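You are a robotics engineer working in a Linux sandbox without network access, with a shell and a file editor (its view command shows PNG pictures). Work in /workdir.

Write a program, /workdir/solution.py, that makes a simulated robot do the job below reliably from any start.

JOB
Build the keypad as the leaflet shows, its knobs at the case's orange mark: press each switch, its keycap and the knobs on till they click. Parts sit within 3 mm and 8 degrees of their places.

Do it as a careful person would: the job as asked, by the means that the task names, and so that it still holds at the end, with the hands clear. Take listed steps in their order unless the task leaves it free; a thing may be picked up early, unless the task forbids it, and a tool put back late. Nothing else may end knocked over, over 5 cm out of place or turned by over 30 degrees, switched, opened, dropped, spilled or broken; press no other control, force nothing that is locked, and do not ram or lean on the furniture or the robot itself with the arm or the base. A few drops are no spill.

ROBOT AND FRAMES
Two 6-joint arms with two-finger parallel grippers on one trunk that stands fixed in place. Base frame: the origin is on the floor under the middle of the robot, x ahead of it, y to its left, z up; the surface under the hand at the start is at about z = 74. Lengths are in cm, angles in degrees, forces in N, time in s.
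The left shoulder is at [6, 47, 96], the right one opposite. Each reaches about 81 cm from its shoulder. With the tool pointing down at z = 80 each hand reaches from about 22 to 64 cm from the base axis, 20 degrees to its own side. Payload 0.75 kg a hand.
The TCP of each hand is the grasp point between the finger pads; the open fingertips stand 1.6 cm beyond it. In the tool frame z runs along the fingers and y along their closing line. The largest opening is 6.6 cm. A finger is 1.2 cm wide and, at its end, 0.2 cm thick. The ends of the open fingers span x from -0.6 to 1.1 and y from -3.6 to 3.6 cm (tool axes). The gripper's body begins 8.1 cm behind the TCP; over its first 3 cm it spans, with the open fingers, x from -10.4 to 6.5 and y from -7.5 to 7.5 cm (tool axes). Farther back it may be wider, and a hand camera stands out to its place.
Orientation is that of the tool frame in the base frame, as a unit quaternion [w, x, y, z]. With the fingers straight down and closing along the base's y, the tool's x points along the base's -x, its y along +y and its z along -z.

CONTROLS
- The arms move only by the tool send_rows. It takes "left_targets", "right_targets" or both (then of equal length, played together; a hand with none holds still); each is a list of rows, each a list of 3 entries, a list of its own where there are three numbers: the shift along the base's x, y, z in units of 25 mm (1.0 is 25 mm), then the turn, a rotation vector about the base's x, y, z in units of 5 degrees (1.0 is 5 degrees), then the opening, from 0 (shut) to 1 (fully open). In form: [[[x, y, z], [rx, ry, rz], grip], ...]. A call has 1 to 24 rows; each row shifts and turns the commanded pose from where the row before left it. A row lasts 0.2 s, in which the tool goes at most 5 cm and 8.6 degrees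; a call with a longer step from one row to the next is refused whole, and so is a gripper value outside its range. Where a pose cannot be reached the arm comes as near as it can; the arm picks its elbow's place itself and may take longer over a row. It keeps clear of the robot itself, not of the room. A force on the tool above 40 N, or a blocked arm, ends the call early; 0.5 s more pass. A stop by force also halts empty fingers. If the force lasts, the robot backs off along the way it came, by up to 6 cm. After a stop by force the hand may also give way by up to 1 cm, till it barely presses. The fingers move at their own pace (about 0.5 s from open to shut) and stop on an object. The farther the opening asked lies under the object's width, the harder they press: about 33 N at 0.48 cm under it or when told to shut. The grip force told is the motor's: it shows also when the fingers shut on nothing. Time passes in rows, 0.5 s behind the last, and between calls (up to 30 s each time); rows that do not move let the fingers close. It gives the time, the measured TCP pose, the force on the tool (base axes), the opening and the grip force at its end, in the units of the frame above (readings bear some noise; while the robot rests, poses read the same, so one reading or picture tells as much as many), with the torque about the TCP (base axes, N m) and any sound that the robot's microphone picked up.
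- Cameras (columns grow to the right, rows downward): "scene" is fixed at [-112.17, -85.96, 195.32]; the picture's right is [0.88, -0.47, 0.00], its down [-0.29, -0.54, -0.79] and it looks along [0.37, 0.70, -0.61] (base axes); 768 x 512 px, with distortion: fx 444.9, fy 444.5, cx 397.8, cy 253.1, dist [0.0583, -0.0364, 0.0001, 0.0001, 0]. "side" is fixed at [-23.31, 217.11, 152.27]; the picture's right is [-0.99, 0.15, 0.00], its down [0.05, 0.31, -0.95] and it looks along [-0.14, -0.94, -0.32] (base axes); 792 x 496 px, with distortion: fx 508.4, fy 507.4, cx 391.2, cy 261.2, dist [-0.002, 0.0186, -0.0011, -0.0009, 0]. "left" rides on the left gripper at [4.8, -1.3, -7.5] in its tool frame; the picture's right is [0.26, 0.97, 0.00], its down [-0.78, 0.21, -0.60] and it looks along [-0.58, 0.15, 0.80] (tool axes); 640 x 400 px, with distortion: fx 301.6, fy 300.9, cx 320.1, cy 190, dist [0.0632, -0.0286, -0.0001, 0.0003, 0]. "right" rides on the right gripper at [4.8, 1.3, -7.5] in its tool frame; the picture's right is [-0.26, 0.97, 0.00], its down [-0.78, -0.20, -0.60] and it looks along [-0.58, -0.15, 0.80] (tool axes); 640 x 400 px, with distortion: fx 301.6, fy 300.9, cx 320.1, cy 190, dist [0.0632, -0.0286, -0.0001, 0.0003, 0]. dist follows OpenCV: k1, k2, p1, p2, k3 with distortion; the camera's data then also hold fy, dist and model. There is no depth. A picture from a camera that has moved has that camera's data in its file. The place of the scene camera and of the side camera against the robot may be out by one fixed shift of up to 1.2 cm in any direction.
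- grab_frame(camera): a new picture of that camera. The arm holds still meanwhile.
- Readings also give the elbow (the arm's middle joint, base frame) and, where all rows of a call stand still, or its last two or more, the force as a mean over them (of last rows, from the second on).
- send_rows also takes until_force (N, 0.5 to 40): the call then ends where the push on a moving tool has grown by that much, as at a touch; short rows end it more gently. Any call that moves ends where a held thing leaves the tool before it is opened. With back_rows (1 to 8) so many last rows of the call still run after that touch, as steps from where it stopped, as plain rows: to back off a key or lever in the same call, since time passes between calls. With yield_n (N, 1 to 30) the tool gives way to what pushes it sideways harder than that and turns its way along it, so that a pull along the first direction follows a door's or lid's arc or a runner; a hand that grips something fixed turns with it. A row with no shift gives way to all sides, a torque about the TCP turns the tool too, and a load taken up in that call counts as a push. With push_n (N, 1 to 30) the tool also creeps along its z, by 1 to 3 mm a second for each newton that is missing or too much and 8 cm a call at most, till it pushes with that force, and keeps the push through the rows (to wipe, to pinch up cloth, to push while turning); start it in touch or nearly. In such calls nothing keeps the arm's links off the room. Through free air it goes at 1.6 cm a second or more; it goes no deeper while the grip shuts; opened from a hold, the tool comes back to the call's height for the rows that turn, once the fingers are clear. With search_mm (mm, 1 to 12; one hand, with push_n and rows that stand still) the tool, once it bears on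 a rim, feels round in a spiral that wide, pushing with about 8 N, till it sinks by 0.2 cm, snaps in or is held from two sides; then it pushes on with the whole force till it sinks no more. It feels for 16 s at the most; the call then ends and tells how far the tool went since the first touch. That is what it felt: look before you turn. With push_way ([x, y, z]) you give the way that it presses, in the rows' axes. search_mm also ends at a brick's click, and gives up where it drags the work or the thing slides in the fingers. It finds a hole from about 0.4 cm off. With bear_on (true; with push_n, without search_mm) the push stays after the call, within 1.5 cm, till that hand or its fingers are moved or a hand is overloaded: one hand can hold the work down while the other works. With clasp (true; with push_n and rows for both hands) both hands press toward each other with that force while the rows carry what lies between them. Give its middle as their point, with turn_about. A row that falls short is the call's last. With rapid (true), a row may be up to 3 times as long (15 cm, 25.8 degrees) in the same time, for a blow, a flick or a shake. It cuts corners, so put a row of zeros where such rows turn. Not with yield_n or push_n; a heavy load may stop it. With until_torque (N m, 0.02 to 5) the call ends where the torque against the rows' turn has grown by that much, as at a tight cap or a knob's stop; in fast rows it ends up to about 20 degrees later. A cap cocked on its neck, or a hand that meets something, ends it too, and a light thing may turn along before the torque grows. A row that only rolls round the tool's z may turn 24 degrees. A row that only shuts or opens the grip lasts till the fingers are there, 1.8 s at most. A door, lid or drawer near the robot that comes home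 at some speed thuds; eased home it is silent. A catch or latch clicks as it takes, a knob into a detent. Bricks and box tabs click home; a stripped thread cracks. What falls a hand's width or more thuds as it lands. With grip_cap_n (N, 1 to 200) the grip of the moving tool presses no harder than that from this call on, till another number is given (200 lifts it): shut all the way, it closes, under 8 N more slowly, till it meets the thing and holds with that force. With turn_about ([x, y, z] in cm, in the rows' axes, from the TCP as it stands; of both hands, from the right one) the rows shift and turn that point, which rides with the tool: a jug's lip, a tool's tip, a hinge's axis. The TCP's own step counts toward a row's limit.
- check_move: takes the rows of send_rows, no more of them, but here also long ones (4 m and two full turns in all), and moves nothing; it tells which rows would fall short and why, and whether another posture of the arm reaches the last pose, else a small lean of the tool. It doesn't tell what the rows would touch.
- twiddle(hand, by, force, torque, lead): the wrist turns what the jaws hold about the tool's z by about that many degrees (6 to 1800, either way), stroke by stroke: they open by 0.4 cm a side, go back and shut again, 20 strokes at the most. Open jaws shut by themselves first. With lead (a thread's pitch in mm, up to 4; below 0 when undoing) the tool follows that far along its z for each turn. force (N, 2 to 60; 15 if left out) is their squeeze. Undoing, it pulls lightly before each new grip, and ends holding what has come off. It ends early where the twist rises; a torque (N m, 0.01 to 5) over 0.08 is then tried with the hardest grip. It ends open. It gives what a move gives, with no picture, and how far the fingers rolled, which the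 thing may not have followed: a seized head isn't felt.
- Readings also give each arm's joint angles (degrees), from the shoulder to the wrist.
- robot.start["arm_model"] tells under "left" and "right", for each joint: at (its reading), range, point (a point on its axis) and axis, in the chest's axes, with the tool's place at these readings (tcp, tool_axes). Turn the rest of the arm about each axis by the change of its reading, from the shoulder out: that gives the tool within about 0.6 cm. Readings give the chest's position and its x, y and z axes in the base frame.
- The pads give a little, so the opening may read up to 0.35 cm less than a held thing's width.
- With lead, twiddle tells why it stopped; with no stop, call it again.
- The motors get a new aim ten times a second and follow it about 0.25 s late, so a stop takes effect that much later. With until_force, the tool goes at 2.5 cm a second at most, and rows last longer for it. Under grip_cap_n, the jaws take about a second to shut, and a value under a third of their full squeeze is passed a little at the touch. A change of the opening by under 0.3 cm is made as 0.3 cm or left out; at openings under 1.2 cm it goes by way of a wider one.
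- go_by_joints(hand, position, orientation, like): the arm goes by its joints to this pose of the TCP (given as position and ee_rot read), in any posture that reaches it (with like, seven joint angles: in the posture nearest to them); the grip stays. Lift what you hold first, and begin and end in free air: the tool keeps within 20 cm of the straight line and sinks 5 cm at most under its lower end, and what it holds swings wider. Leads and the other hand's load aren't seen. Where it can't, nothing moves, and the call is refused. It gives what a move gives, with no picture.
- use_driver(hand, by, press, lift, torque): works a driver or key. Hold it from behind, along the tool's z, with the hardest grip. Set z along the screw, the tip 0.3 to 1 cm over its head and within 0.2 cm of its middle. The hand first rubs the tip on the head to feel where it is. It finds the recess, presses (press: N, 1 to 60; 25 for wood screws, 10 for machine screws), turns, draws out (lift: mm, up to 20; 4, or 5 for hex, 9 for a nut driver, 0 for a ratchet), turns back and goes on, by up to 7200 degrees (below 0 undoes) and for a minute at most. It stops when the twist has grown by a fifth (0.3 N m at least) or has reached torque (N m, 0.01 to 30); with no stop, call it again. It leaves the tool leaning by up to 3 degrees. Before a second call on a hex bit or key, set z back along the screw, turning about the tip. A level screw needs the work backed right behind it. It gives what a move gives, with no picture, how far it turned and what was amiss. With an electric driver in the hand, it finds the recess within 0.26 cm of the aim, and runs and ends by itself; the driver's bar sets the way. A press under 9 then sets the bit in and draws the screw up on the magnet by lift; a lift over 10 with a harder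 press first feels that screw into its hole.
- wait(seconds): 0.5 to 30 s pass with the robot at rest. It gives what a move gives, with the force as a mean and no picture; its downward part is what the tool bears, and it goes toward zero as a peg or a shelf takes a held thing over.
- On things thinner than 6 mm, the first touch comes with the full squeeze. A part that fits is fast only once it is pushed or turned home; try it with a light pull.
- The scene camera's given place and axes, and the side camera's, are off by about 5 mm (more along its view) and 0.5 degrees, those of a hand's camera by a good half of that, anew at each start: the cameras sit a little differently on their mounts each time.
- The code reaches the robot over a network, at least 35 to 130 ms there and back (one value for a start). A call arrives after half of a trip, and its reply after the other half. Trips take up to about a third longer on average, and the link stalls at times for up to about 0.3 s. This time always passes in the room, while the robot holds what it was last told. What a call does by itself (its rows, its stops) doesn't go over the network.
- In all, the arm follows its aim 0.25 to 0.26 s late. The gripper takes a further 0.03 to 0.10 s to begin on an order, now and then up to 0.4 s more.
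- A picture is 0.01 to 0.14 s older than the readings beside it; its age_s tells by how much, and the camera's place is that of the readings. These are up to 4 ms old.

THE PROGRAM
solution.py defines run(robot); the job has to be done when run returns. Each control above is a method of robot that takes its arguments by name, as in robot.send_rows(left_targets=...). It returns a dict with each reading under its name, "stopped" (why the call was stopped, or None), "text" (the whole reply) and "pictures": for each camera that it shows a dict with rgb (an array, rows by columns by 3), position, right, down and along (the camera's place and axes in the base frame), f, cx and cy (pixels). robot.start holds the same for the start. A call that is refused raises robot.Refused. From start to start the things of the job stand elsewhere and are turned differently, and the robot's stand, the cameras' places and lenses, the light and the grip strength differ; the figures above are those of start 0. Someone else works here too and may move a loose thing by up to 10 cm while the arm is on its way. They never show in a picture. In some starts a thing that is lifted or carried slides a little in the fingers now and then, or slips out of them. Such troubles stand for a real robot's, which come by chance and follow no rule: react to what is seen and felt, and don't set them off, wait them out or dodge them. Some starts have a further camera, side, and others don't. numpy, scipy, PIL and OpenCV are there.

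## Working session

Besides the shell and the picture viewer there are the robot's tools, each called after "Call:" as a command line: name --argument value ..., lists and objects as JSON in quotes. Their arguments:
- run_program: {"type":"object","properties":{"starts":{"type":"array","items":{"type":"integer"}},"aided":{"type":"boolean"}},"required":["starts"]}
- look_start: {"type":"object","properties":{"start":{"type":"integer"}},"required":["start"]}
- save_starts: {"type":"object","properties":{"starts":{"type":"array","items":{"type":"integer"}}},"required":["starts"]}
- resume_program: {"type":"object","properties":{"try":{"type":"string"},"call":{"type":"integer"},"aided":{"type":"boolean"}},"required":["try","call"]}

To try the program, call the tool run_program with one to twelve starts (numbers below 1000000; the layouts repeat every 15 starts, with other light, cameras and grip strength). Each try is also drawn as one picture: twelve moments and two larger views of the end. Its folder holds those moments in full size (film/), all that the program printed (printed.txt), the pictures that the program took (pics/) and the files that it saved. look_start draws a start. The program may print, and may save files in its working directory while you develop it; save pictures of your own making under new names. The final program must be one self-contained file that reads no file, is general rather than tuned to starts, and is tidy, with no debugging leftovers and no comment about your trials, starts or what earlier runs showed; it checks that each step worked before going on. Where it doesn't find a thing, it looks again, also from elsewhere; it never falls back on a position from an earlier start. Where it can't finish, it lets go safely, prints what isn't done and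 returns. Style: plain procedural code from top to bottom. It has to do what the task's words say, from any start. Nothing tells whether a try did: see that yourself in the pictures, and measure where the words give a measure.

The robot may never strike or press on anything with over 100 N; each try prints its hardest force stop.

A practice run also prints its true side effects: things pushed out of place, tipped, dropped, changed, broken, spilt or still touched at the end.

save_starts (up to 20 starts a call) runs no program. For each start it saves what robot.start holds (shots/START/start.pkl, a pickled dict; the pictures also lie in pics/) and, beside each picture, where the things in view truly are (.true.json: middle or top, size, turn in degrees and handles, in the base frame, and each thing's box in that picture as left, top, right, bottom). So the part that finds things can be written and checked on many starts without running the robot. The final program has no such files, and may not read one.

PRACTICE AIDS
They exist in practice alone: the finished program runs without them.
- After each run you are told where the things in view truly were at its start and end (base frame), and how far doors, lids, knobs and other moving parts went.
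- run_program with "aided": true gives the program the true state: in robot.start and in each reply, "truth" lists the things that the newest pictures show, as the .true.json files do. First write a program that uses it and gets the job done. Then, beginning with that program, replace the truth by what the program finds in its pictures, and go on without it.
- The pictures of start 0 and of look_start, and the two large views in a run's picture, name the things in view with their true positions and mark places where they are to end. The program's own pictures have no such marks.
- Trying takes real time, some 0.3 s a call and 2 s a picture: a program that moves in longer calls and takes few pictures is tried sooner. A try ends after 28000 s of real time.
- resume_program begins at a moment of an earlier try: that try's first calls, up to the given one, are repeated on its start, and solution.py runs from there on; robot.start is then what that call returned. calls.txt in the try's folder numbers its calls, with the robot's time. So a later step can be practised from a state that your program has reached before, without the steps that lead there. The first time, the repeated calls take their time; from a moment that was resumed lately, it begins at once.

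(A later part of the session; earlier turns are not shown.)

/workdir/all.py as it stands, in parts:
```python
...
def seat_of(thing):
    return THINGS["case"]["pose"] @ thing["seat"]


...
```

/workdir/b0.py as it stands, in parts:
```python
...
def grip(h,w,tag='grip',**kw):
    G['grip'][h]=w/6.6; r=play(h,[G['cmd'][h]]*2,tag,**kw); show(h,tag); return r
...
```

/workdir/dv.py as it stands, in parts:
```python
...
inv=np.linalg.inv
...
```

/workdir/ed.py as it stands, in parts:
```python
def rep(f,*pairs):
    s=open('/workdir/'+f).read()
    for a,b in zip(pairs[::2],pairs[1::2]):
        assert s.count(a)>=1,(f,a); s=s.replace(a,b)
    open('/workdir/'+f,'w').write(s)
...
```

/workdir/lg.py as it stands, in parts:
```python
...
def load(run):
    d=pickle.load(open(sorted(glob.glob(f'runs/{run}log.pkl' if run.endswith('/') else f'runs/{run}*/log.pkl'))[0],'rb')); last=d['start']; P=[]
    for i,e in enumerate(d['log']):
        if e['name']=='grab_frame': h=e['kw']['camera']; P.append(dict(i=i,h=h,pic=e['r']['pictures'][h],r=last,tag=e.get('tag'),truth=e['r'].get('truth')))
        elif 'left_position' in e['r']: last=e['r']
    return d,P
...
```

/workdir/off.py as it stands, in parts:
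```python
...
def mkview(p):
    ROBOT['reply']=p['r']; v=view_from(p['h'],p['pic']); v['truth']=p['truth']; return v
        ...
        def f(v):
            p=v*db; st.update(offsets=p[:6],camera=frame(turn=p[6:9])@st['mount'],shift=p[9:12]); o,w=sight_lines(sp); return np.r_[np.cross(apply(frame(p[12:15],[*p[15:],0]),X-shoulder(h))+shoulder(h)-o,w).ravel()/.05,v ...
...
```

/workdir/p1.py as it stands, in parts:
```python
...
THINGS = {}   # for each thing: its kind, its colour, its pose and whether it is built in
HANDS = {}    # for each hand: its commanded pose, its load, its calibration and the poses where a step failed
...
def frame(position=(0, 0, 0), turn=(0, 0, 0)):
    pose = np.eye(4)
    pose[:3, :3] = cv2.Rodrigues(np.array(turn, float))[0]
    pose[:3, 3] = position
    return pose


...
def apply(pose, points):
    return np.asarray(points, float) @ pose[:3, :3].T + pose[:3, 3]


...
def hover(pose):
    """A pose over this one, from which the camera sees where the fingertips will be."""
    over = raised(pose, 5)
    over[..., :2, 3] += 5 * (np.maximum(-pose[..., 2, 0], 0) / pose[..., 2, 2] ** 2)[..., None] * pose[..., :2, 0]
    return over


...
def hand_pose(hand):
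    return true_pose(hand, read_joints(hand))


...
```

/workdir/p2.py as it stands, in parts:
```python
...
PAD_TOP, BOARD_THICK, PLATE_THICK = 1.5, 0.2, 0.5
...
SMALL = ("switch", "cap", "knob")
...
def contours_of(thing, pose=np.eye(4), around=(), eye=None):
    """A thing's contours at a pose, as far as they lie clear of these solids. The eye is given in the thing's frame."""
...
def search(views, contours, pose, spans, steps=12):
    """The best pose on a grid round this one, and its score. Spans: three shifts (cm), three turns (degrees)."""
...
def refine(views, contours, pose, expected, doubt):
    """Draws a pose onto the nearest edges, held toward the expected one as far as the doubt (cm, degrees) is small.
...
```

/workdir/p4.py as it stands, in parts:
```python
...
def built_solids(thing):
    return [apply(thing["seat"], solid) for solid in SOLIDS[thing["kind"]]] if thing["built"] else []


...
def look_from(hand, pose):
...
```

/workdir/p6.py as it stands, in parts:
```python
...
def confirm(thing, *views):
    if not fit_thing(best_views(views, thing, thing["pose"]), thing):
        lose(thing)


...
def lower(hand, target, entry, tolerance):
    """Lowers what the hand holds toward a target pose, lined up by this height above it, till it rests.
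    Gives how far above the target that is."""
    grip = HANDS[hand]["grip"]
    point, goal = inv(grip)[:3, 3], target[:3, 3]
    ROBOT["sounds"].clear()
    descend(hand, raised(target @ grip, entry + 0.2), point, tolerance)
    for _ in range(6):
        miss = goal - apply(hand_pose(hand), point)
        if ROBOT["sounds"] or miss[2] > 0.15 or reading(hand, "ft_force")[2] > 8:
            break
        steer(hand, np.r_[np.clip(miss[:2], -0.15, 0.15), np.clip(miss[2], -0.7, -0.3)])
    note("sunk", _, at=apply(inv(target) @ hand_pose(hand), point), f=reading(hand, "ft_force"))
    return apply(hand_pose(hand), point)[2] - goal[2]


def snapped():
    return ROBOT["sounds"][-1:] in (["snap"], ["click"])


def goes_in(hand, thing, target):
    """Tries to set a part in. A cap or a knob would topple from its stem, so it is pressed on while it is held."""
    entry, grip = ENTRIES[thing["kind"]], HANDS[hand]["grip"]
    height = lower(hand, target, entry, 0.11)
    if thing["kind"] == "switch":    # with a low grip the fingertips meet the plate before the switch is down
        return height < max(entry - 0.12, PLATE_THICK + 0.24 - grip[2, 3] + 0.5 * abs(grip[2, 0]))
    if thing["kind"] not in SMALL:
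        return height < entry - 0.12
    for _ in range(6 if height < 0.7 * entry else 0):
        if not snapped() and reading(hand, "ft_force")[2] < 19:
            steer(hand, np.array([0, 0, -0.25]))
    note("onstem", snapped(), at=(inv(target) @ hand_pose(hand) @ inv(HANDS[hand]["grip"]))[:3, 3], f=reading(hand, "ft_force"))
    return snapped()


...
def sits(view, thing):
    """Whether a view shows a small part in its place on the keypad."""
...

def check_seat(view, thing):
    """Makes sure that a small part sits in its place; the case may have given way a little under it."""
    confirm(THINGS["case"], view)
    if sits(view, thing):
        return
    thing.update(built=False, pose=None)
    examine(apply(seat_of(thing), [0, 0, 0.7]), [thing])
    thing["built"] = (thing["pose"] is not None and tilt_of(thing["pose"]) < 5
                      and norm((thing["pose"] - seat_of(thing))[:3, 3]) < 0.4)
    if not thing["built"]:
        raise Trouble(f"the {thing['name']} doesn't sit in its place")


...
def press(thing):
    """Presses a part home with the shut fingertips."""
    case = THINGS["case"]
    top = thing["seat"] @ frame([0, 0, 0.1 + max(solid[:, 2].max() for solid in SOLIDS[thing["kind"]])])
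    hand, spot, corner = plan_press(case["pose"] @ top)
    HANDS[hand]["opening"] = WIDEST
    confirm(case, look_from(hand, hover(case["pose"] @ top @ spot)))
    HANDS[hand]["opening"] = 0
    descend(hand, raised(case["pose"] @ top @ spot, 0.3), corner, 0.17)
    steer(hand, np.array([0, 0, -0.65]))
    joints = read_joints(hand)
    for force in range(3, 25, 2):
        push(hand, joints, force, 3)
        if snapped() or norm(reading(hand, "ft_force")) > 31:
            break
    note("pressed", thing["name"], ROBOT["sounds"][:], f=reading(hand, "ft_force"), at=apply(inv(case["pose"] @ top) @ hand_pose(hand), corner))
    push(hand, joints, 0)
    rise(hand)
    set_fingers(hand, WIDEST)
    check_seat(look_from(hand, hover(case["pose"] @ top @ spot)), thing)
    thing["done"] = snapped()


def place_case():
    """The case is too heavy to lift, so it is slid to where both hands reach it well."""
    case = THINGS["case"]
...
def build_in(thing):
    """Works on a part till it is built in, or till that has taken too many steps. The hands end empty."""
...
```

```bash
cd /workdir && cat p2.py; cat dev.py; cat drop2.py; cat mkr.py; cat off.py
```

```text
# ---------------------------------------------------------------- shapes
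# A solid is a convex set of corners. A contour is (tone, solid, others): the solid's silhouette,
# richer in that tone inside than outside, as far as it lies clear of the other solids.

COLOURS = ("red", "yellow", "green", "blue", "purple")
TONES = {"red": (1.2, -0.6, -0.6), "yellow": (0.6, 0.4, -1.0), "green": (-1.3, 1.8, -0.5), "blue": (-1.2, -0.2, 1.4),
         "purple": (0.5, -2.0, 1.5), "brass": (1.0, 0.3, -1.3), "orange": (1.2, -0.2, -1.0),
         "gleam": (1.3, 0.4, -0.9), "light": (0.5, 0.5, 0.8), "dark": (-0.6, -0.6, -0.6)}


def block(x_range, y_range, z_range):
    return np.array(list(itertools.product(x_range, y_range, z_range)), float)


def box(half_x, half_y, z_range, x=0.0):
    return block((x - half_x, x + half_x), (-half_y, half_y), z_range)


def drum(radius, z_range, x=0.0):
    angles = np.arange(24) * np.pi / 12
    return np.array([[x + radius * np.cos(a), radius * np.sin(a), z] for a in angles for z in z_range])


def union(tone, solids, others=()):
    return [(tone, solid, [s for s in solids if s is not solid] + list(others)) for solid in solids]


def fingers(opening):
    finger = np.array([[-0.5, 0, 0], [0.5, 0, 0], [0.5, 0.13, 0], [-3.85, 0.95, -9], [-3.85, 5, -9], [1.61, 3.05, -6]])
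    return [(finger + [0, opening / 2 - 0.026, 0]) * [1, side, 1] for side in (1, -1)]


# Every thing has its origin under its middle; the keypad's parts have their x toward the knobs.
KEY_X = {colour: -7.4 + 2.2 * i for i, colour in enumerate(COLOURS)}
SHAFT_X = (4.4, 7.4)
REST_TOP, HOLDER_TOP, KEYPAD_TOP = 75.8, 74.9, 78.0
ROW_LENGTH = 14.4    # from the first switch on the holder to the last
PAD_TOP, BOARD_THICK, PLATE_THICK = 1.5, 0.2, 0.5
BOARD_TOP = PAD_TOP + BOARD_THICK

SLAB = box(9.95, 3.05, (0.1, 1.1))
WALLS = [wall * [end, 1, 1] for end in (1, -1) for wall in (
    block((9.03, 9.53), (-2.53, 2.53), (1.1, 2.2)), block((6.6, 9.53), (2.03, 2.53), (1.1, 2.2)),
    block((6.6, 9.53), (-2.53, -2.03), (1.1, 2.2)))]
POCKET = box(9.03, 2.03, [2.1])
MARK = block((5.94, 8.79), (-3.02, -2.65), [1.15])
SQUARES = [box(0.76, 0.76, [BOARD_THICK], x) for x in KEY_X.values()]
SHAFTS = [drum(0.3, (0.74, 1.66), x) for x in SHAFT_X]
HOLES = [box(0.72, 0.72, [0.48], x) for x in KEY_X.values()] + [box(0.68, 0.68, [0.48], x) for x in SHAFT_X]
HOUSING = np.r_[box(0.765, 0.765, (0.54, 0.86)), box(0.69, 0.69, [1.2])]
STEM, FOOT, POST = box(0.275, 0.275, (1.4, 1.62)), box(0.69, 0.69, (0.03, 0.5)), box(0.15, 0.15, [-0.2])
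CAP, KNOB = np.r_[box(0.85, 0.85, (0.03, 0.75)), box(0.77, 0.77, [1.1])], drum(0.975, (0.06, 1.54))
SOLIDS = {"case": [SLAB] + WALLS, "board": [box(9, 2, (0, BOARD_THICK))] + SHAFTS,
          "plate": [box(9, 2, (0, PLATE_THICK))], "switch": [HOUSING, STEM, FOOT, POST], "cap": [CAP], "knob": [KNOB],
          "holder": [box(9.2, 1.4, (0, HOLDER_TOP - TABLE))]}
CONTOURS = {
    "case": union("dark", SOLIDS["case"]) + [("dark", box(8.62, 1.5, (1.15, PAD_TOP)), WALLS),
                                             ("dark", POCKET, [box(6.8, 3, [2.1])]), ("orange", MARK, WALLS)],
    "board": [("dark", SOLIDS["board"][0], SHAFTS)] + [(c, square, SHAFTS) for c, square in zip(COLOURS, SQUARES)],
    "plate": [("light", SOLIDS["plate"][0], [])] + [("dark", hole, []) for hole in HOLES],
    "switch": [(None, HOUSING, [STEM]), ("light", STEM, [])], "cap": [(None, CAP, [])], "knob": [("brass", KNOB, [])]}

# A small part that fell may lie at any of these tilts about its y. Which contours it shows then
# goes by how high the camera stands over the part's own level (as a sine, from and to).
# So it does for any knob: seen end on, its side mirrors the table, and its face may glare white.
SMALL = ("switch", "cap", "knob")
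MIDDLES = {"switch": 0.7, "cap": 0.55, "knob": 0.8}
TILTS = {"switch": (0, 20, 55, 80, 97, 136, 180), "cap": (0, 106, 180), "knob": (0, 90, 180)}
FACETS = {"switch": [(0, 1, (None, HOUSING, [STEM])), (0.45, 1, ("light", STEM, [])),
                     (0, 0.6, ("dark", FOOT, [HOUSING])),
                     (-1, 0, (None, HOUSING, [FOOT])), (-1, 0, ("dark", FOOT, []))],
          "cap": [(-1, 1, (None, CAP, [])), (-1, -0.3, ("dark", box(0.33, 0.33, [0]), []))],
          "knob": [(0.985, 1, ("gleam", drum(0.95, [1.56]), [])), (0.96, 0.985, ("brass", drum(0.97, [1.54]), [])),
                   (-0.96, 0.96, ("brass", KNOB, [])), (-0.985, -0.96, ("brass", drum(0.97, [0.06]), [])),
                   (-1, -0.985, ("gleam", drum(0.95, [0.04]), [])), (-1, -0.3, ("dark", drum(0.35, [0]), []))]}


def tilted(thing, middle, yaw, tilt):
    """The pose of a small part with its middle at this point."""
    return level(middle, yaw) @ frame(turn=[0, radians(tilt), 0]) @ frame([0, 0, -MIDDLES[thing["kind"]]])


def foot_of(thing, pose):
    return apply(pose, np.concatenate(SOLIDS[thing["kind"]]))[:, 2].min()


def is_tipped(thing):
    return thing["kind"] in SMALL and tilt_of(thing["pose"]) > 45


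def contours_of(thing, pose=np.eye(4), around=(), eye=None):
    """A thing's contours at a pose, as far as they lie clear of these solids. The eye is given in the thing's frame."""
    contours = CONTOURS[thing["kind"]]
    if eye is not None and (is_tipped(thing) or thing["kind"] == "knob"):
        toward = eye[:3, 3] - [0, 0, MIDDLES[thing["kind"]]]
        contours = [contour for low, high, contour in FACETS[thing["kind"]] if low <= toward[2] / norm(toward) <= high]
    return [(tone or thing["colour"], apply(pose, solid), [apply(pose, own) for own in others] + list(around))
            for tone, solid, others in contours]


# ---------------------------------------------------------------- pictures

def project(view, points):
    """The pixels of points that are given in the camera's frame."""
    lens = view["lens"]
    k1, k2, p1, p2, k3 = lens["dist"]
    x, y = (points[:, :2] / np.maximum(points[:, 2:], 0.5)).T
    square = np.minimum(x * x + y * y, 2.0)
    gain = 1 + square * (k1 + square * (k2 + square * k3))
    return np.c_[lens["f"] * (x * gain + 2 * p1 * x * y + p2 * (square + 2 * x * x)) + lens["cx"],
                 lens["fy"] * (y * gain + p1 * (square + 2 * y * y) + 2 * p2 * x * y) + lens["cy"]]


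def rays(view, pixels):
    lens = view["lens"]
    matrix = np.array([[lens["f"], 0, lens["cx"]], [0, lens["fy"], lens["cy"]], [0, 0, 1]])
    flat = cv2.undistortPoints(np.array(pixels, float).reshape(-1, 1, 2), matrix, np.array(lens["dist"], float))[:, 0]
    return np.c_[flat, np.ones(len(flat))]


def eye_of(view):
    return true_pose(view["hand"], view["joints"]) @ HANDS[view["hand"]]["camera"]


def hull_of(pixels):
    return cv2.convexHull(pixels.astype(np.float32), returnPoints=False)[:, 0]


def blank_out(view, pose, solids):
    """Marks what these solids hide in a view. Their pose is given in the camera's frame."""
    for solid in solids:
        pixels = project(view, apply(pose, solid))
        hull = np.round(pixels[hull_of(pixels)]).astype(np.int32)
        cv2.fillConvexPoly(view["clear"], hull, 0)
        cv2.polylines(view["clear"], [hull], True, 0, 6)


def view_from(hand, picture):
    """A picture with the table as its white, with the fingers marked, and with where it was taken."""
    rgb = picture["rgb"]
    view = {"hand": hand, "joints": read_joints(hand), "lens": picture, "clear": np.zeros(rgb.shape[:2], np.uint8)}
    view["clear"][3:-3, 3:-3] = 1
    blank_out(view, inv(HANDS[hand]["camera"]), fingers(reading(hand, "gripper_width")))
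    seen = rgb[view["clear"] > 0][::7]
    white = np.median(seen[seen.min(1) >= 0.6 * np.percentile(seen.min(1), 85)], 0)
    view["image"] = (rgb / np.maximum(white, 1)).astype(np.float32)
    return view


def look(hand):
    receive(ROBOT["robot"].wait(seconds=0.5))
    return view_from(hand, ROBOT["robot"].grab_frame(camera=hand)["pictures"][hand])


def sample(image, pixels, how=cv2.INTER_LINEAR):
    return cv2.remap(image, pixels.astype(np.float32), None, how)


def is_clear(view, pixels):
    return sample(view["clear"], pixels[None], cv2.INTER_NEAREST)[0] > 0


# ---------------------------------------------------------------- fitting shapes to pictures

def sides_of(view, pose, solid):
    """The sides of a solid's silhouette: their ends, their first pixels and their outward normals."""
    pixels = project(view, apply(pose, solid))
    first = hull_of(pixels)
    last = np.roll(first, -1)
    normals = (pixels[last] - pixels[first]) @ [[0, -1], [1, 0]]
    return solid[first], solid[last], pixels[first], normals / (norm(normals, axis=1, keepdims=True) + 1e-9)


def contour_points(view, pose, contours):
    """Visible points along the contours, each with its normal in the picture and its tone."""
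    found = []
    for tone, solid, others in contours:
        starts, ends, _, normals = sides_of(view, pose, solid)
        lengths = norm(ends - starts, axis=1)
        counts = np.round(lengths / (0.09 + 0.02 * lengths)).astype(int)
        side = np.repeat(np.arange(len(counts)), counts)
        shares = np.concatenate([(np.arange(count) + 1) / (count + 1) for count in counts])
        points = starts[side] + shares[:, None] * (ends - starts)[side]
        pixels = project(view, apply(pose, points))
        visible = is_clear(view, pixels) & (apply(pose, points)[:, 2] > 3)
        for other in others:
            _, _, corners, outward = sides_of(view, pose, other)
            visible &= (pixels @ outward.T - (corners * outward).sum(1)).max(1) > 2
        found.append(np.c_[points, normals[side], np.tile(TONES[tone], (len(side), 1))][visible])
    return np.split(np.concatenate(found), [3, 5], axis=1)


def edge_profiles(views, contours, pose, offsets):
    """For each contour point: how sharply its tone falls at these offsets (pixels) along its normal,
    and how far the point moves along it with each of the pose's six freedoms."""
    falls, slopes = [np.zeros((0, len(offsets)))], [np.zeros((0, 6))]
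    for view in views:
        seen = inv(eye_of(view)) @ pose
        points, normals, tones = contour_points(view, seen, contours)
        if not len(points):
            continue
        pixels = project(view, apply(seen, points))
        moved = [project(view, apply(seen @ frame(step[:3], step[3:]), points)) for step in 1e-4 * np.eye(6)]
        slopes.append(((moved - pixels) * normals).sum(2).T / 1e-4)
        wider = np.arange(offsets[0] - 1, offsets[-1] + 1.1, 0.5)
        line = pixels[:, None] + wider[:, None] * normals[:, None]
        rgb = sum(sample(view["image"], line + (normals[:, None, ::-1] * [-k, k])) for k in (-1, 0, 1)) / 3
        tone = np.einsum("nkc,nc->nk", rgb, tones)
        falls.append(tone[:, :-4] - tone[:, 4:])
    return np.concatenate(falls), np.concatenate(slopes)


def search(views, contours, pose, spans, steps=12):
    """The best pose on a grid round this one, and its score. Spans: three shifts (cm), three turns (degrees)."""
    spans = np.r_[spans[:3], radians(spans[3:])]
    offsets = np.arange(-50, 50.1, 0.5)
    falls, slopes = edge_profiles(views, contours, pose, offsets)
    if len(falls) < 8:
        return pose, 0.0
    reaches = spans * np.percentile(abs(slopes), 90, axis=0)
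    counts = np.minimum(np.ceil(reaches / 1.2), steps).astype(int)
    grid = np.stack(np.meshgrid(*[np.linspace(-s, s, 2 * n + 1) for s, n in zip(spans, counts)]), -1).reshape(-1, 6)
    # The coarser the grid, the farther an edge draws.
    sharp, width = np.tanh(np.maximum(falls - 0.03, 0) / 0.25), int(2 * (reaches / np.maximum(counts, 1)).max()) - 1
    merit = np.max([sharp] + [np.roll(sharp, k, 1) * (1 - abs(k) / width) for k in range(1 - width, width)], 0)
    score = -0.04 * len(falls) * norm(grid[:, :3], axis=1)
    for row, slope in zip(merit, slopes):
        score += row.take(np.round(2 * (grid @ slope - offsets[0])).astype(int), mode="clip")
    best = grid[score.argmax()]
    return pose @ frame(best[:3], best[3:]), score.max() / len(merit)


def refine(views, contours, pose, expected, doubt):
    """Draws a pose onto the nearest edges, held toward the expected one as far as the doubt (cm, degrees) is small.
    Gives the pose and, for each visible contour point, whether it lies on an edge."""
    firmness = np.diag(np.r_[doubt[:3], radians(doubt[3:])] ** -2.0)
    offsets = np.arange(-4, 4.1, 0.5)
    for reach in (2.5, 1.5, 1.2):
        falls, slopes = edge_profiles(views, contours, pose, offsets)
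        before, here, after = falls[:, :-2], falls[:, 1:-1], falls[:, 2:]
        peaks = here * (here >= before) * (here > after) * (here > 0.05)
        places = offsets[1:-1] + 0.25 * (before - after) / np.minimum(before - 2 * here + after, -1e-6)
        chosen = np.arange(len(peaks)), (peaks * np.exp(-0.5 * (offsets[1:-1] / reach) ** 2)).argmax(1)
        strength, misses = np.tanh(peaks[chosen] / 0.2), np.clip(places[chosen], -4, 4)
        away, step = inv(expected) @ pose, np.zeros(6)
        for _ in range(4):
            weighted = slopes.T * strength / (1 + (2 * (misses - slopes @ step) / reach) ** 2) / 1.5 ** 2
            step = np.linalg.solve(weighted @ slopes + firmness,
                                   weighted @ misses - firmness @ np.r_[away[:3, 3], turn_of(away)])
        pose = pose @ frame(step[:3], step[3:])
    return pose, (strength > 0.3) & (abs(misses - slopes @ step) < 1.5)


def fit_camera(hand, views):
    """Finds how the camera sits against the open fingers, from the silhouette that these views have in common."""
    view = dict(views[0], image=np.median([view["image"] for view in views], 0), clear=views[0]["clear"].copy())
    view["clear"][3:-3, 3:-3] = 1
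    contours, expected = union("dark", fingers(reading(hand, "gripper_width"))), eye_of(view) @ inv(HANDS[hand]["told"])
    pose = expected
    for span in (1.2, 0.6, 0.2):
        pose, _ = search([view], contours, pose, [span, span, 1.5 * span, 0, 0, 0])
    for _ in range(2):
        pose, _ = refine([view], contours, pose, expected, [0.3, 0.3, 0.5, 0.5, 0.5, 0.5])
    HANDS[hand]["camera"] = HANDS[hand]["mount"] = inv(pose) @ eye_of(view)


def wake(hand):
    """Sets up what is known of a hand at the start."""
    picture = ROBOT["reply"]["pictures"][hand]
    eye = frame(picture["position"])
    eye[:3, :3] = Rotation.from_matrix(np.transpose([picture[k] for k in ("right", "down", "along")])).as_matrix()
    told = inv(read_pose(hand)) @ eye
    HANDS[hand] = {"aim": read_pose(hand), "opening": WIDEST, "held": None, "grip": None, "load": [], "setbacks": [],
                   "told": told, "camera": told, "offsets": np.zeros(6), "shift": np.zeros(3), "base": np.zeros(3)}
    fit_camera(hand, [view_from(hand, picture)])




import pickle, time, copy, sys
np.set_printoptions(precision=2,suppress=True,linewidth=200)
LOG=[]; NOTES=[]
def sound(): return ROBOT['reply'].get('heard') or ''
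def note(*a,**k):
    if 'show' in k:
        v,c,p=k['show']; S=inv(eye_of(v))@p; k['show']=(v['lens'],project(v,apply(S,contour_points(v,S,c)[0])))
    NOTES.append(dict(a=a,k=k,n=len(LOG),t=ROBOT['reply'].get('time_s'),state=copy.deepcopy((HANDS,THINGS))))
class Spy:
    def __init__(s,r): s.r=r; s.start=r.start; s.Refused=r.Refused
    def __getattr__(s,name):
        def f(**kw):
            r=getattr(s.r,name)(**kw); g=sys._getframe(1); tag=[]
            while g and len(tag)<7: tag.append(g.f_code.co_name); g=g.f_back
            LOG.append(dict(name=name,kw=kw,r=r if name=='grab_frame' else {k:v for k,v in r.items() if k!='pictures'},tag=tag,cmd={h:HANDS[h]['aim'].copy() for h in HANDS}))
            if r.get('heard') or r.get('stopped'): note('EVENT',tag[1],r.get('heard'),r.get('stopped'))
            return r
        return f
_run=run
def run(robot):
    try: _run(Spy(robot))
    except Trouble as t: note('TROUBLE',str(t))
    finally: print(dict(__import__('collections').Counter(x['a'][1][:40] for x in NOTES if x['a'][0]=='TROUBLE')),__import__('resource').getrusage(0).ru_maxrss//1024); pickle.dump(dict(log=LOG,start=robot.start,notes=NOTES),open('log.pkl','wb'))

_travel=travel; DROPPED=set(); RNG=np.random.default_rng()
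def travel(hand,pose):
    t=HANDS[hand]['held']
    if t and t['kind'] in PROB and t['name'] not in DROPPED and THINGS['plate']['built']:
        DROPPED.add(t['name'])
        if RNG.random()<PROB[t['kind']]:
            a,b=inverse(hand,HANDS[hand]['aim']),joints_for(hand,pose); f=RNG.uniform(0,.9)
            _travel(hand,true_pose(hand,a+f*(b-a))); HANDS[hand]['opening']=WIDTHS[t['kind']]+.4
            _travel(hand,pose); set_fingers(hand,0); note('EVENT','drop',t['name'],None); raise Trouble('dropped '+t['kind'])
    _travel(hand,pose)
_build_in=build_in
def build_in(t):
    if t['kind'] in SKIP or (t['kind']=='cap' and not THINGS[t['colour']+' switch']['done']): return True
    return _build_in(t) or t['kind'] in SMALL
# python mkr.py RUN CALL : solution.py that restores the state and runs exp.main
import sys,lg,pickle,glob
d,P=lg.load(sys.argv[1]); n=int(sys.argv[2]); H,T=[x for x in d['notes'] if x['n']<=n][-1]['state']
for h in H:
    H[h]['aim']=d['log'][n-1]['cmd'][h]
    for e in d['log'][:n]:
        if h+'_targets' in e['kw']: H[h]['opening']=e['kw'][h+'_targets'][-1][2]*6.6
src=''.join(open(f).read() for f in sorted(glob.glob('p[0-9].py')))+'\n'+open('exp.py').read()+f'''
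def run(robot):
    H,T=pickle.loads({pickle.dumps((H,T))!r})
    list_things(); HANDS.update(H); ROBOT.update(robot=robot,sounds=[],rounds=0,hand="right",reply=robot.wait(seconds=.5))
    for k in THINGS: THINGS[k].update({{a:b for a,b in T[k].items() if a!='seat'}})
    note('resumed'); main()
'''+open('dev.py').read()
open('solution.py','w').write(src)
# offline harness
import sys,glob,pickle,time
src=''.join(open(f).read() for f in sorted(glob.glob('/workdir/p[0-9].py')))
exec(compile(src,'/workdir/all.py','exec')); open('/workdir/all.py','w').write(src)
import lg
def note(*a,**k): pass
from dv import zoom,tile
np.set_printoptions(precision=2,suppress=True,linewidth=200)
def begin(start):
    ROBOT.update(reply=start); out=[]
    for h in SIDE:
        out.append(wake(h))
    return out
def mkview(p):
    ROBOT['reply']=p['r']; v=view_from(p['h'],p['pic']); v['truth']=p['truth']; return v
def vec(T): return np.r_[T[:3,3],degrees(turn_of(T))]
def over(view,items,at=None,rad=2,size=370,gamma=.7,text=''):
    E=inv(eye_of(view)); pts=[(project(view,apply(E@T,contour_points(view,E@T,c)[0])),(0,255,0) if k%2==0 else (255,0,255)) for k,(c,T) in enumerate(items)]
    if at is None: b=(0,0,640,400)
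    else: X=apply(E,[at]); u=np.clip(project(view,X)[0],0,[640,400]); r=min(300,300*rad/max(X[0,2],1)); b=(u[0]-r,u[1]-r,u[0]+r,u[1]+r)
    im=zoom(view['lens']['rgb'],b,size/(b[2]-b[0]),pts=pts,gamma=gamma,ticks=False); cv2.putText(im,text,(3,14),0,.45,(0,255,255)); return im
def truths(V):
    T={}
    for v in V:
        for t in v['truth'] or []:
            n=t['name']; T[n+str(t['centre']) if 'knob' in n else n]=t
    return T
def marks(T):
    M=[]
    for n,t in T.items():
        if 'keycap' in n or 'key switch' in n: M.append((n.split()[0],'cap' if 'cap' in n else 'switch',np.array(t['centre'])))
        if 'knob' in n: M.append(('yellow','knob',np.array(t['centre'])))
        if n=='keypad board': M+=[(c,'square',apply(level(t['centre'],t['yaw']),[-7.4+2.2*i,0,-.7])) for i,c in enumerate(COLOURS)]
    return M
def survey_of(run):
    d,P=lg.load(run); begin(d['start']); V=[mkview(p) for p in P]; S=[s for v in V for s in spots_in(v)]; calibrate(S); return V,S,truths(V)
def truecal(S,T,verbose=True,sag=False):
    M=marks(T); obs={h:[] for h in SIDE}
    for m in landmarks_from(S,1.5):
        e,k,X=min((norm(m['position']-X),k,tuple(X)) for c,k,X in M if c==m['colour'])
        if e<2.5 and k!='knob':
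            for s in m['spots']: obs[s['view']['hand']].append((s,np.r_[X[:2],SPOT_HEIGHTS[k]]))
    db=np.r_[radians([3]*6+[.3]*3),.2,.2,.2,1,1,1,.01,.01]
    for h in SIDE:
        st=HANDS[h]; sp=[o[0] for o in obs[h]]; X=np.array([o[1] for o in obs[h]])
        def f(v):
            p=v*db; st.update(offsets=p[:6],camera=frame(turn=p[6:9])@st['mount'],shift=p[9:12]); o,w=sight_lines(sp); return np.r_[np.cross(apply(frame(p[12:15],[*p[15:],0]),X-shoulder(h))+shoulder(h)-o,w).ravel()/.05,v]
        s=least_squares(f,np.zeros(17),loss='soft_l1'); r=f(s.x)
        if verbose: print('  true',h,degrees(st['offsets']),st['shift'],degrees(s.x*db)[6:9],'base',(s.x*db)[12:15],degrees(s.x*db)[15:],'res',np.percentile(norm(r[:-17].reshape(-1,3),axis=1)*.05,[50,90]),len(sp))
def things_true(S,T):
    "truth things moved into the calibrated frame"
    M=marks(T); A=[];B=[]
    for m in landmarks_from(S,.8):
        e,k,X=min((norm(m['position']-X),k,tuple(X)) for c,k,X in M if c==m['colour'])
        if e<2 and len(m['spots'])>2 and k!='knob': A.append(X[:2]); B.append(m['position'][:2])
    A=np.array(A)@[1,1j];B=np.array(B)@[1,1j]; r=np.vdot(A-A.mean(),B-B.mean()); r/=abs(r); t=B.mean()-r*A.mean(); G=level([t.real,t.imag,0],degrees(np.angle(r))); out=[]
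    for n,t in T.items():
        for key,kind,z in(('keycap','cap',74),('key switch','switch',HOLDER_TOP),('knob','knob',74),('keypad case','case',74),('keypad board','board',75.8),('switch plate','plate',75.8),('switch holder','holder',74)):
            if key in n: out.append(dict(kind=kind,colour=n.split()[0],pose=G@level([*t['centre'][:2],z],t['yaw'])))
    return out,G
def cached(run):
    import os
    f=f'/tmp/cal_{run}.pkl'; d,P=lg.load(run); begin(d['start']); V=[mkview(p) for p in P]; S=[s for v in V for s in spots_in(v)]
    if os.path.exists(f): HANDS.update(pickle.load(open(f,'rb')))
    else: calibrate(S); pickle.dump(HANDS,open(f,'wb'))
    return V,S,truths(V)
RUNS=('015_start0','015_start1','015_start3','015_start22')
def state_at(run,note_i):
    import copy
    d,P=lg.load(run); H,T=copy.deepcopy(d['notes'][note_i]['state']); HANDS.update(H); list_things()
    for k in THINGS: THINGS[k].update({a:b for a,b in T[k].items() if a!='seat'})
    return d,P
def views_in(P,a,b): return [mkview(p) for p in P if a<=p['i']<b]
```

```bash
cd /workdir && cat > t74.py <<'E'
from off import *
import copy
from multiprocessing import Pool
def job(run):
    d,P=lg.load(run); N=d['notes']; out=[]
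    for i,n in enumerate(N):
        if n['a'][0]!='home' or 'switch' not in n['a'][1]: continue
        H,T=copy.deepcopy(n['state']); HANDS.update(H); THINGS.update(T); thing=T[n['a'][1]]
        view=mkview([p for p in P if p['i']<n['n']][-1]); seat=seat_of(thing)
        around = [apply(inv(thing["seat"]), solid) for other in THINGS.values() for solid in built_solids(other)[:2]
              if other["kind"] in SMALL and other["seat"][0, 3] != thing["seat"][0, 3]]
        contours = contours_of(thing, around=around)
        pose, _ = search([view], contours, seat, [0.3, 0.3, 0, 0, 0, 8])
        pose, support = refine([view], contours, pose, seat, [0.3, 0.3, 0.05, 0.3, 0.3, 8])
        p2,s2=search([view], contours[1:], pose, [0.5,0.5,0,0,0,0])
        nxt=next((m for m in N[i+1:] if m['a'][0] in('pressed','begin')),None); prv=next(m for m in N[i::-1] if m['a'][0] in('pressed','sunk'))
        out.append((run,i,thing['name'],support.mean() if len(support) else 0,norm((p2-pose)[:2,3]),s2,prv['a'][0],nxt and nxt['a'][0],nxt and nxt['a'][0]=='pressed' and bool(nxt['a'][2]),n['k']['far']))
    return out
runs=[f[5:] for p in sys.argv[1:] for f in sorted(glob.glob(f'runs/{p}*/')) if glob.glob(f+'log.pkl')]
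R=sum(Pool(3).map(job,runs),[])
print(len(R),np.percentile([r[3:6] for r in R],[5,25,50,75,90],axis=0))
for r in R:
    if r[4]>.13 and not ('133' in r[0] and r[1]>185): print(r[0],r[1],r[2],np.array(r[3:6]),r[6:9],round(r[9],2))
E
nproc; free -g | head -2; time python t74.py 043_start67 045_start82 049 051 052
```

```text
2
               total        used        free      shared  buff/cache   available
Mem:               3           0           0           0           3           3
311 [[0.82 0.   0.72]
 [0.97 0.   0.89]
 [1.   0.   0.96]
 [1.   0.   0.98]
 [1.   0.2  0.99]]
043_start67/ 75 red switch [0.89 0.35 0.71] ('sunk', 'pressed', False) 0.06
043_start67/ 79 red switch [0.85 0.3  0.73] ('pressed', 'pressed', False) 0.09
043_start67/ 83 red switch [0.84 0.3  0.72] ('pressed', 'pressed', False) 0.07
043_start67/ 87 red switch [0.88 0.3  0.74] ('pressed', 'pressed', False) 0.06
043_start67/ 108 yellow switch [1.   0.35 0.85] ('sunk', 'pressed', True) 0.05
045_start82/ 76 red switch [0.9  0.33 0.84] ('sunk', 'pressed', False) 0.02
045_start82/ 107 yellow switch [1.   0.36 0.85] ('sunk', 'pressed', True) 0.04
049_start117/ 119 blue switch [0.55 0.35 0.71] ('sunk', 'pressed', True) 0.23
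049_start130/ 78 yellow switch [0.53 0.49 0.63] ('sunk', 'pressed', True) 0.24
051_start123/ 180 yellow switch [0.93 0.53 0.72] ('sunk', 'pressed', True) 0.07
051_start134/ 85 red switch [0.74 0.32 0.75] ('sunk', 'pressed', False) 0.19
051_start134/ 90 red switch [0.87 0.28 0.81] ('pressed', 'pressed', False) 0.07
051_start134/ 95 red switch [0.8  0.25 0.85] ('pressed', 'pressed', False) 0.08
052_start132/ 78 red switch [0.43 0.15 0.79] ('sunk', 'pressed', True) 0.25
052_start133/ 80 yellow switch [0.88 0.35 0.68] ('sunk', 'pressed', False) 0.19
052_start133/ 85 yellow switch [0.81 0.35 0.49] ('pressed', 'pressed', False) 0.03
052_start133/ 90 yellow switch [0.81 0.35 0.55] ('pressed', 'pressed', False) 0.12
052_start133/ 95 yellow switch [0.9  0.35 0.5 ] ('pressed', 'pressed', False) 0.11
052_start133/ 100 yellow switch [0.91 0.35 0.56] ('pressed', 'pressed', False) 0.11
052_start133/ 110 yellow switch [0.91 0.3  0.54] ('pressed', 'pressed', False) 0.16
052_start133/ 174 purple switch [0.85 0.3  0.74] ('sunk', 'pressed', False) 0.05
052_start133/ 179 purple switch [0.85 0.2  0.75] ('pressed', 'pressed', False) 0.05
052_start133/ 184 purple switch [0.83 0.2  0.75] ('pressed', 'pressed', False) 0.04
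052_start155/ 97 red switch [0.89 0.17 0.95] ('sunk', 'pressed', True) 0.17
real	0m6.190s
user	0m10.232s
sys	0m1.371s
```

```bash
cd /workdir && cat ed.py | head -20; cat exp.py | head -20; python - <<'E'
from ed import *
rep('p6.py','''    Gives how far above the target that is."""''','''    Gives where that is, in the target's frame."""''',
'''    return apply(hand_pose(hand), point)[2] - goal[2]
''','''    return apply(inv(target) @ hand_pose(hand), point)
''',
'''    height = lower(hand, target, entry, 0.11)
    if thing["kind"] == "switch":    # with a low grip the fingertips meet the plate before the switch is down
        return height < max(entry - 0.12, PLATE_THICK + 0.24 - grip[2, 3] + 0.5 * abs(grip[2, 0]))
''','''    x, y, height = lower(hand, target, entry, 0.11)
    if thing["kind"] == "switch":    # with a low grip the fingertips meet the plate before the switch is down
        lowest = max(entry - 0.12, PLATE_THICK + 0.24 - grip[2, 3] + 0.5 * abs(grip[2, 0]))
        return height < lowest and max(abs(x), abs(y)) < 0.155
''',
'''def check_seat(view, thing):
    """Makes sure that a small part sits in its place; the case may have given way a little under it."""
    confirm(THINGS["case"], view)
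    if sits(view, thing):
        return
    thing.update(built=False, pose=None)
''','''def check_seat(view, thing):
    """Makes sure that a small part sits in its place; the case may have given way a little under it."""
    confirm(THINGS["case"], view)
    if not sits(view, thing):
        check_closely(thing)


def check_closely(thing):
    """Makes sure from three sides that a small part stands upright in its place."""
    thing.update(built=False, pose=None)
''',
'''    check_seat(look_from(hand, hover(case["pose"] @ top @ spot)), thing)
    thing["done"] = snapped()
''','''    check_seat(look_from(hand, hover(case["pose"] @ top @ spot)), thing)
    thing["done"] = snapped()
    if not thing["done"]:
        HANDS[hand]["setbacks"].append(hand_pose(hand))
        check_closely(thing)
''')
rep('mkr.py','rounds=0,','rounds=0,stands=[],fixtures=[],unsure=False,')
E
cat > exp.py <<'E'
def main():
    for t in THINGS.values():
        if t['built'] and not t['done'] and t['kind']=='switch': print(t['name'],build_in(t))
E
python mkr.py 052_start133/ 668; sed -n 666,671p runs/052_start133/calls.txt | cut -c1-150; python nt.py 052_start133/ . 78 83
```

```text
def rep(f,*pairs):
    s=open('/workdir/'+f).read()
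    for a,b in zip(pairs[::2],pairs[1::2]):
        assert s.count(a)>=1,(f,a); s=s.replace(a,b)
    open('/workdir/'+f,'w').write(s)
def fn(f,name,new):
    import re
    s=open('/workdir/'+f).read(); a=s.index('def '+name+'('); m=re.search(r'\n\n\n',s[a:]); b=a+m.end() if m else len(s)
    open('/workdir/'+f,'w').write(s[:a]+(new.strip('\n')+('\n\n\n' if m else '\n') if new else '')+s[b:])
def main():
    for h in SIDE: take_command(h)
    case=THINGS['case']; case['done']=False
    for i in range(3):
        try:
            place_case()
        except Trouble as e:
            note('TROUBLE',str(e)); recover(ROBOT['hand']); look_round()
        if case['done']: break
666 1052.6 s send_rows
667 1053.6 s wait
668 1053.7 s grab_frame
669 1056.5 s send_rows
670 1061.9 s send_rows
671 1066.5 s send_rows
#78 c311 sunk 2 at=[-0.17 -0.09 0.34] f=[0.60 -0.30 11.00]
#79 c318 fit case True n=616 sup=0.87 moved=[0.53 -0.01 0.05] yaw=-2.56 tilt=0.13
#80 c318 home yellow switch n=82 sup=0.88 d=[0.04 -0.17 0.01 -0.00 0.01 1.18] far=0.19
#81 c324 fit case True n=496 sup=0.90 moved=[0.05 0.08 -0.04] yaw=-0.31 tilt=0.09
#82 c329 descend left 0 miss=[-0.01 0.05 -0.15]
```

Call:
resume_program --try "052_start133" --call 668

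```text
start 133: the program ran to its end; ended at 1211 s after 98 calls; force stops 0; side effects: none; picture: runs/053_start133/film.png
truly, at the start (base frame, cm): keypad case middle [48.1, 13.2, 75.1], turned -157.0 degrees; keypad board middle [52.1, 35.1, 76.7], turned -83.0 degrees; switch plate middle [60.1, 36.0, 76.0], turned -83.0 degrees; red key switch middle [63.7, -23.3, 75.6], turned -80.0 degrees; green key switch middle [64.4, -26.9, 75.6], turned -80.0 degrees; purple key switch middle [63.1, -19.8, 75.6], turned -80.0 degrees; red keycap middle [46.5, -14.9, 74.5], turned -161.0 degrees; yellow keycap middle [51.8, -22.6, 74.5], turned 94.0 degrees; green keycap middle [57.1, 1.1, 74.5], turned 81.0 degrees; blue keycap middle [37.4, -26.7, 74.5], turned 109.0 degrees; purple keycap middle [56.5, -21.1, 74.5], turned -105.0 degrees; brass knob middle [40.1, -3.2, 74.8], turned 64.0 degrees; brass knob middle [36.1, -16.6, 74.8], turned 66.0 degrees; switch holder middle [63.1, -19.8, 74.4], turned -80.0 degrees
truly, at the end (base frame, cm): keypad case middle [31.8, 0.2, 75.1], turned -101.0 degrees; keypad board middle [31.9, 0.1, 76.4], turned -101.0 degrees; switch plate middle [31.8, 0.1, 75.9], turned -101.0 degrees; red key switch middle [33.3, 7.4, 76.4], turned -11.0 degrees; yellow key switch middle [32.8, 5.2, 76.4], turned -11.0 degrees; green key switch middle [32.4, 3.1, 76.4], turned -11.0 degrees; blue key switch middle [32.0, 0.9, 76.4], turned -11.0 degrees; purple key switch middle [31.6, -1.2, 76.4], turned -11.0 degrees; red keycap middle [46.5, -14.9, 74.5], turned -161.0 degrees; yellow keycap middle [51.8, -22.6, 74.5], turned 94.0 degrees; blue keycap middle [37.4, -26.7, 74.5], turned 109.0 degrees;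 brass knob middle [40.1, -3.2, 74.8], turned 64.0 degrees; brass knob middle [36.1, -16.6, 74.8], turned 66.0 degrees; switch holder middle [62.8, -19.9, 74.4], turned -80.0 degrees
A step failed: the purple switch doesn't sit in its place
purple switch True
{"the purple switch doesn't sit in its pla": 1} 127
```

```bash
cd /workdir && python nt.py 053_start133/ | cut -c1-170; python mkr.py 052_start133/ 318
```

```text
#0 c1 resumed 
#1 c1 begin purple switch 
#2 c7 fit case True n=457 sup=0.93 moved=[0.01 0.00 0.04] yaw=-0.21 tilt=0.05
#3 c12 descend right 0 miss=[-0.05 0.05 -0.10]
#4 c21 pressed purple switch [] f=[-3.30 -8.20 32.00] at=[-0.01 0.06 0.11]
#5 c27 fit case True n=449 sup=0.93 moved=[-0.01 0.00 0.03] yaw=-0.03 tilt=0.09
#6 c27 home purple switch n=88 sup=0.83 d=[0.02 -0.03 0.00 0.00 0.01 1.99] far=0.07
#7 c41 square d=[-0.06 0.00 0.78]
#8 c41 examined purple switch 0.76 3 at=[31.82 -0.74 75.86] tilt=20.00 yaw=-102.67 lift=-0.72
#9 c41 TROUBLE the purple switch doesn't sit in its place 
#10 c45 plan purple switch 24.74 left 
#11 c50 fit purple switch True n=82 sup=1.00 moved=[0.01 0.17 0.00] yaw=1.55 tilt=0.00
#12 c55 descend left 0 miss=[0.03 -0.01 0.01]
#13 c57 grip purple switch width=1.45 lean=-17.00
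#14 c59 held purple switch n=56 sup=0.91 d=[0.02 -0.01 0.01 0.78 1.15 -0.16] tilt=20.71
#15 c64 held purple switch n=56 sup=0.89 d=[0.02 0.00 0.01 -0.32 0.04 -0.23] tilt=0.32
#16 c64 fit case True n=401 sup=0.68 moved=[0.02 0.05 0.21] yaw=-0.86 tilt=0.09
#17 c69 descend left 0 miss=[0.03 -0.10 0.16]
#18 c71 sunk 2 at=[0.04 0.03 0.27] f=[-0.20 1.60 9.20]
#19 c78 fit case True n=670 sup=0.96 moved=[-0.00 -0.06 -0.20] yaw=0.72 tilt=0.21
#20 c78 home purple switch n=82 sup=1.00 d=[-0.02 0.01 -0.01 -0.01 0.03 -0.34] far=0.03
#21 c83 fit case True n=636 sup=0.98 moved=[-0.02 0.07 0.02] yaw=0.13 tilt=0.19
#22 c88 descend left 0 miss=[0.06 -0.02 0.05]
#23 c92 EVENT push snap None 
#24 c92 pressed purple switch [snap] f=[-9.80 15.80 16.80] at=[-0.01 -0.01 -0.09]
#25 c98 fit case True n=634 sup=0.95 moved=[0.00 -0.01 -0.01] yaw=-0.07 tilt=0.14
#26 c98 home purple switch n=89 sup=1.00 d=[-0.00 0.01 -0.00 -0.02 -0.03 -0.19] far=0.01
```

Call:
resume_program --try "052_start133" --call 318

```text
start 133: the program ran to its end; ended at 778 s after 153 calls; force stops 0; side effects: none; picture: runs/054_start133/film.png
truly, at the start (base frame, cm): keypad case middle [48.1, 13.2, 75.1], turned -157.0 degrees; keypad board middle [52.1, 35.1, 76.7], turned -83.0 degrees; switch plate middle [60.1, 36.0, 76.0], turned -83.0 degrees; red key switch middle [63.7, -23.3, 75.6], turned -80.0 degrees; green key switch middle [64.4, -26.9, 75.6], turned -80.0 degrees; purple key switch middle [63.1, -19.8, 75.6], turned -80.0 degrees; red keycap middle [46.5, -14.9, 74.5], turned -161.0 degrees; yellow keycap middle [51.8, -22.6, 74.5], turned 94.0 degrees; green keycap middle [57.1, 1.1, 74.5], turned 81.0 degrees; blue keycap middle [37.4, -26.7, 74.5], turned 109.0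 degrees; purple keycap middle [56.5, -21.1, 74.5], turned -105.0 degrees; brass knob middle [40.1, -3.2, 74.8], turned 64.0 degrees; brass knob middle [36.1, -16.6, 74.8], turned 66.0 degrees; switch holder middle [63.1, -19.8, 74.4], turned -80.0 degrees
truly, at the end (base frame, cm): keypad case middle [31.8, 0.2, 75.1], turned -101.0 degrees; keypad board middle [31.8, 0.1, 76.4], turned -101.0 degrees; switch plate middle [31.8, 0.1, 75.9], turned -101.0 degrees; red key switch middle [33.2, 7.4, 76.4], turned -11.0 degrees; yellow key switch middle [32.8, 5.2, 76.4], turned 168.0 degrees; blue key switch middle [62.3, -16.3, 75.6], turned -80.0 degrees; yellow keycap middle [51.8, -22.6, 74.5], turned 94.0 degrees; blue keycap middle [37.4, -26.7, 74.5], turned 109.0 degrees; brass knob middle [40.1, -3.2, 74.8], turned 64.0 degrees; brass knob middle [36.1, -16.6, 74.8], turned 66.0 degrees; plate rest middle [56.1, 35.5, 74.9], turned -83.0 degrees; switch holder middle [63.0, -19.8, 74.4], turned -80.0 degrees
A step failed: the yellow switch doesn't sit in its place
yellow switch True
{"the yellow switch doesn't sit in its pla": 1} 139
```

```bash
cd /workdir; python nt.py 054_start133/ | cut -c1-170
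```

```text
#0 c1 resumed 
#1 c1 begin yellow switch 
#2 c7 fit case True n=495 sup=0.87 moved=[0.05 0.09 -0.01] yaw=-0.25 tilt=0.09
#3 c12 descend left 0 miss=[0.02 0.00 -0.10]
#4 c21 pressed yellow switch [] f=[-4.30 6.50 33.20] at=[-0.03 0.17 0.14]
#5 c27 fit case True n=487 sup=0.88 moved=[0.01 0.01 -0.01] yaw=-0.10 tilt=0.09
#6 c27 home yellow switch n=89 sup=0.85 d=[-0.00 0.09 -0.01 0.01 0.01 0.04] far=0.09
#7 c40 square d=[0.07 -0.03 1.04]
#8 c40 examined yellow switch 0.79 3 at=[32.74 5.46 76.18] tilt=20.00 yaw=-8.00 lift=-1.04
#9 c40 TROUBLE the yellow switch doesn't sit in its place 
#10 c44 aside yellow switch 25.01 left at=[33.06 14.89 74.22] tilt=10.00 yaw=120.00
#11 c49 fit yellow switch True n=88 sup=0.91 moved=[-0.02 0.06 -0.00] yaw=-1.16 tilt=0.00
#12 c54 descend left 0 miss=[0.00 -0.02 0.06]
#13 c56 grip yellow switch width=1.47 lean=-17.00
#14 c58 held yellow switch n=49 sup=0.41 d=[-0.04 0.00 -0.00 3.66 0.02 0.18] tilt=20.51
#15 c63 held yellow switch n=52 sup=0.38 d=[-0.07 0.02 0.00 -6.62 -0.08 0.04] tilt=12.29
#16 c68 descend left 0 miss=[0.05 -0.01 -0.11]
#17 c69 sunk 1 at=[0.02 0.03 0.17] f=[-1.20 0.70 8.90]
#18 c88 square d=[-9.50 -2.40 -0.69]
#19 c88 examined yellow switch 0.83 3 at=[32.60 15.08 74.39] tilt=20.00 yaw=120.00 lift=-0.15
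#20 c88 plan yellow switch 0.50 left 
#21 c93 fit yellow switch True n=82 sup=0.98 moved=[0.04 -0.05 -0.00] yaw=-3.00 tilt=0.00
#22 c98 descend left 0 miss=[-0.19 0.25 -0.05]
#23 c104 descend left 1 miss=[0.19 -0.10 0.01]
#24 c110 descend left 2 miss=[0.03 -0.12 0.13]
#25 c112 grip yellow switch width=1.45 lean=-14.00
#26 c114 held yellow switch n=51 sup=0.86 d=[0.02 0.00 0.01 -0.22 -0.37 -0.12] tilt=20.27
#27 c119 held yellow switch n=51 sup=0.84 d=[-0.00 0.01 -0.00 -1.03 -0.43 -0.01] tilt=0.63
#28 c119 fit case True n=198 sup=0.93 moved=[-0.12 0.02 -0.04] yaw=-0.23 tilt=0.08
#29 c124 descend left 0 miss=[0.05 0.04 -0.08]
#30 c126 sunk 2 at=[0.14 0.03 0.16] f=[1.90 -2.40 10.60]
#31 c133 fit case True n=355 sup=0.99 moved=[-0.02 -0.08 0.04] yaw=0.13 tilt=0.08
#32 c133 home yellow switch n=82 sup=0.96 d=[-0.01 -0.00 0.00 -0.01 0.00 -1.00] far=0.03
#33 c138 fit case True n=334 sup=0.99 moved=[0.04 0.07 0.09] yaw=0.24 tilt=0.09
#34 c143 descend left 0 miss=[0.05 -0.07 0.08]
#35 c147 EVENT push snap None 
#36 c147 pressed yellow switch [snap] f=[-2.50 3.30 17.20] at=[-0.04 0.01 -0.12]
#37 c153 fit case True n=332 sup=0.97 moved=[0.01 -0.01 -0.02] yaw=-0.25 tilt=0.05
#38 c153 home yellow switch n=89 sup=1.00 d=[0.01 0.00 -0.00 0.01 -0.02 -1.12] far=0.03
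```

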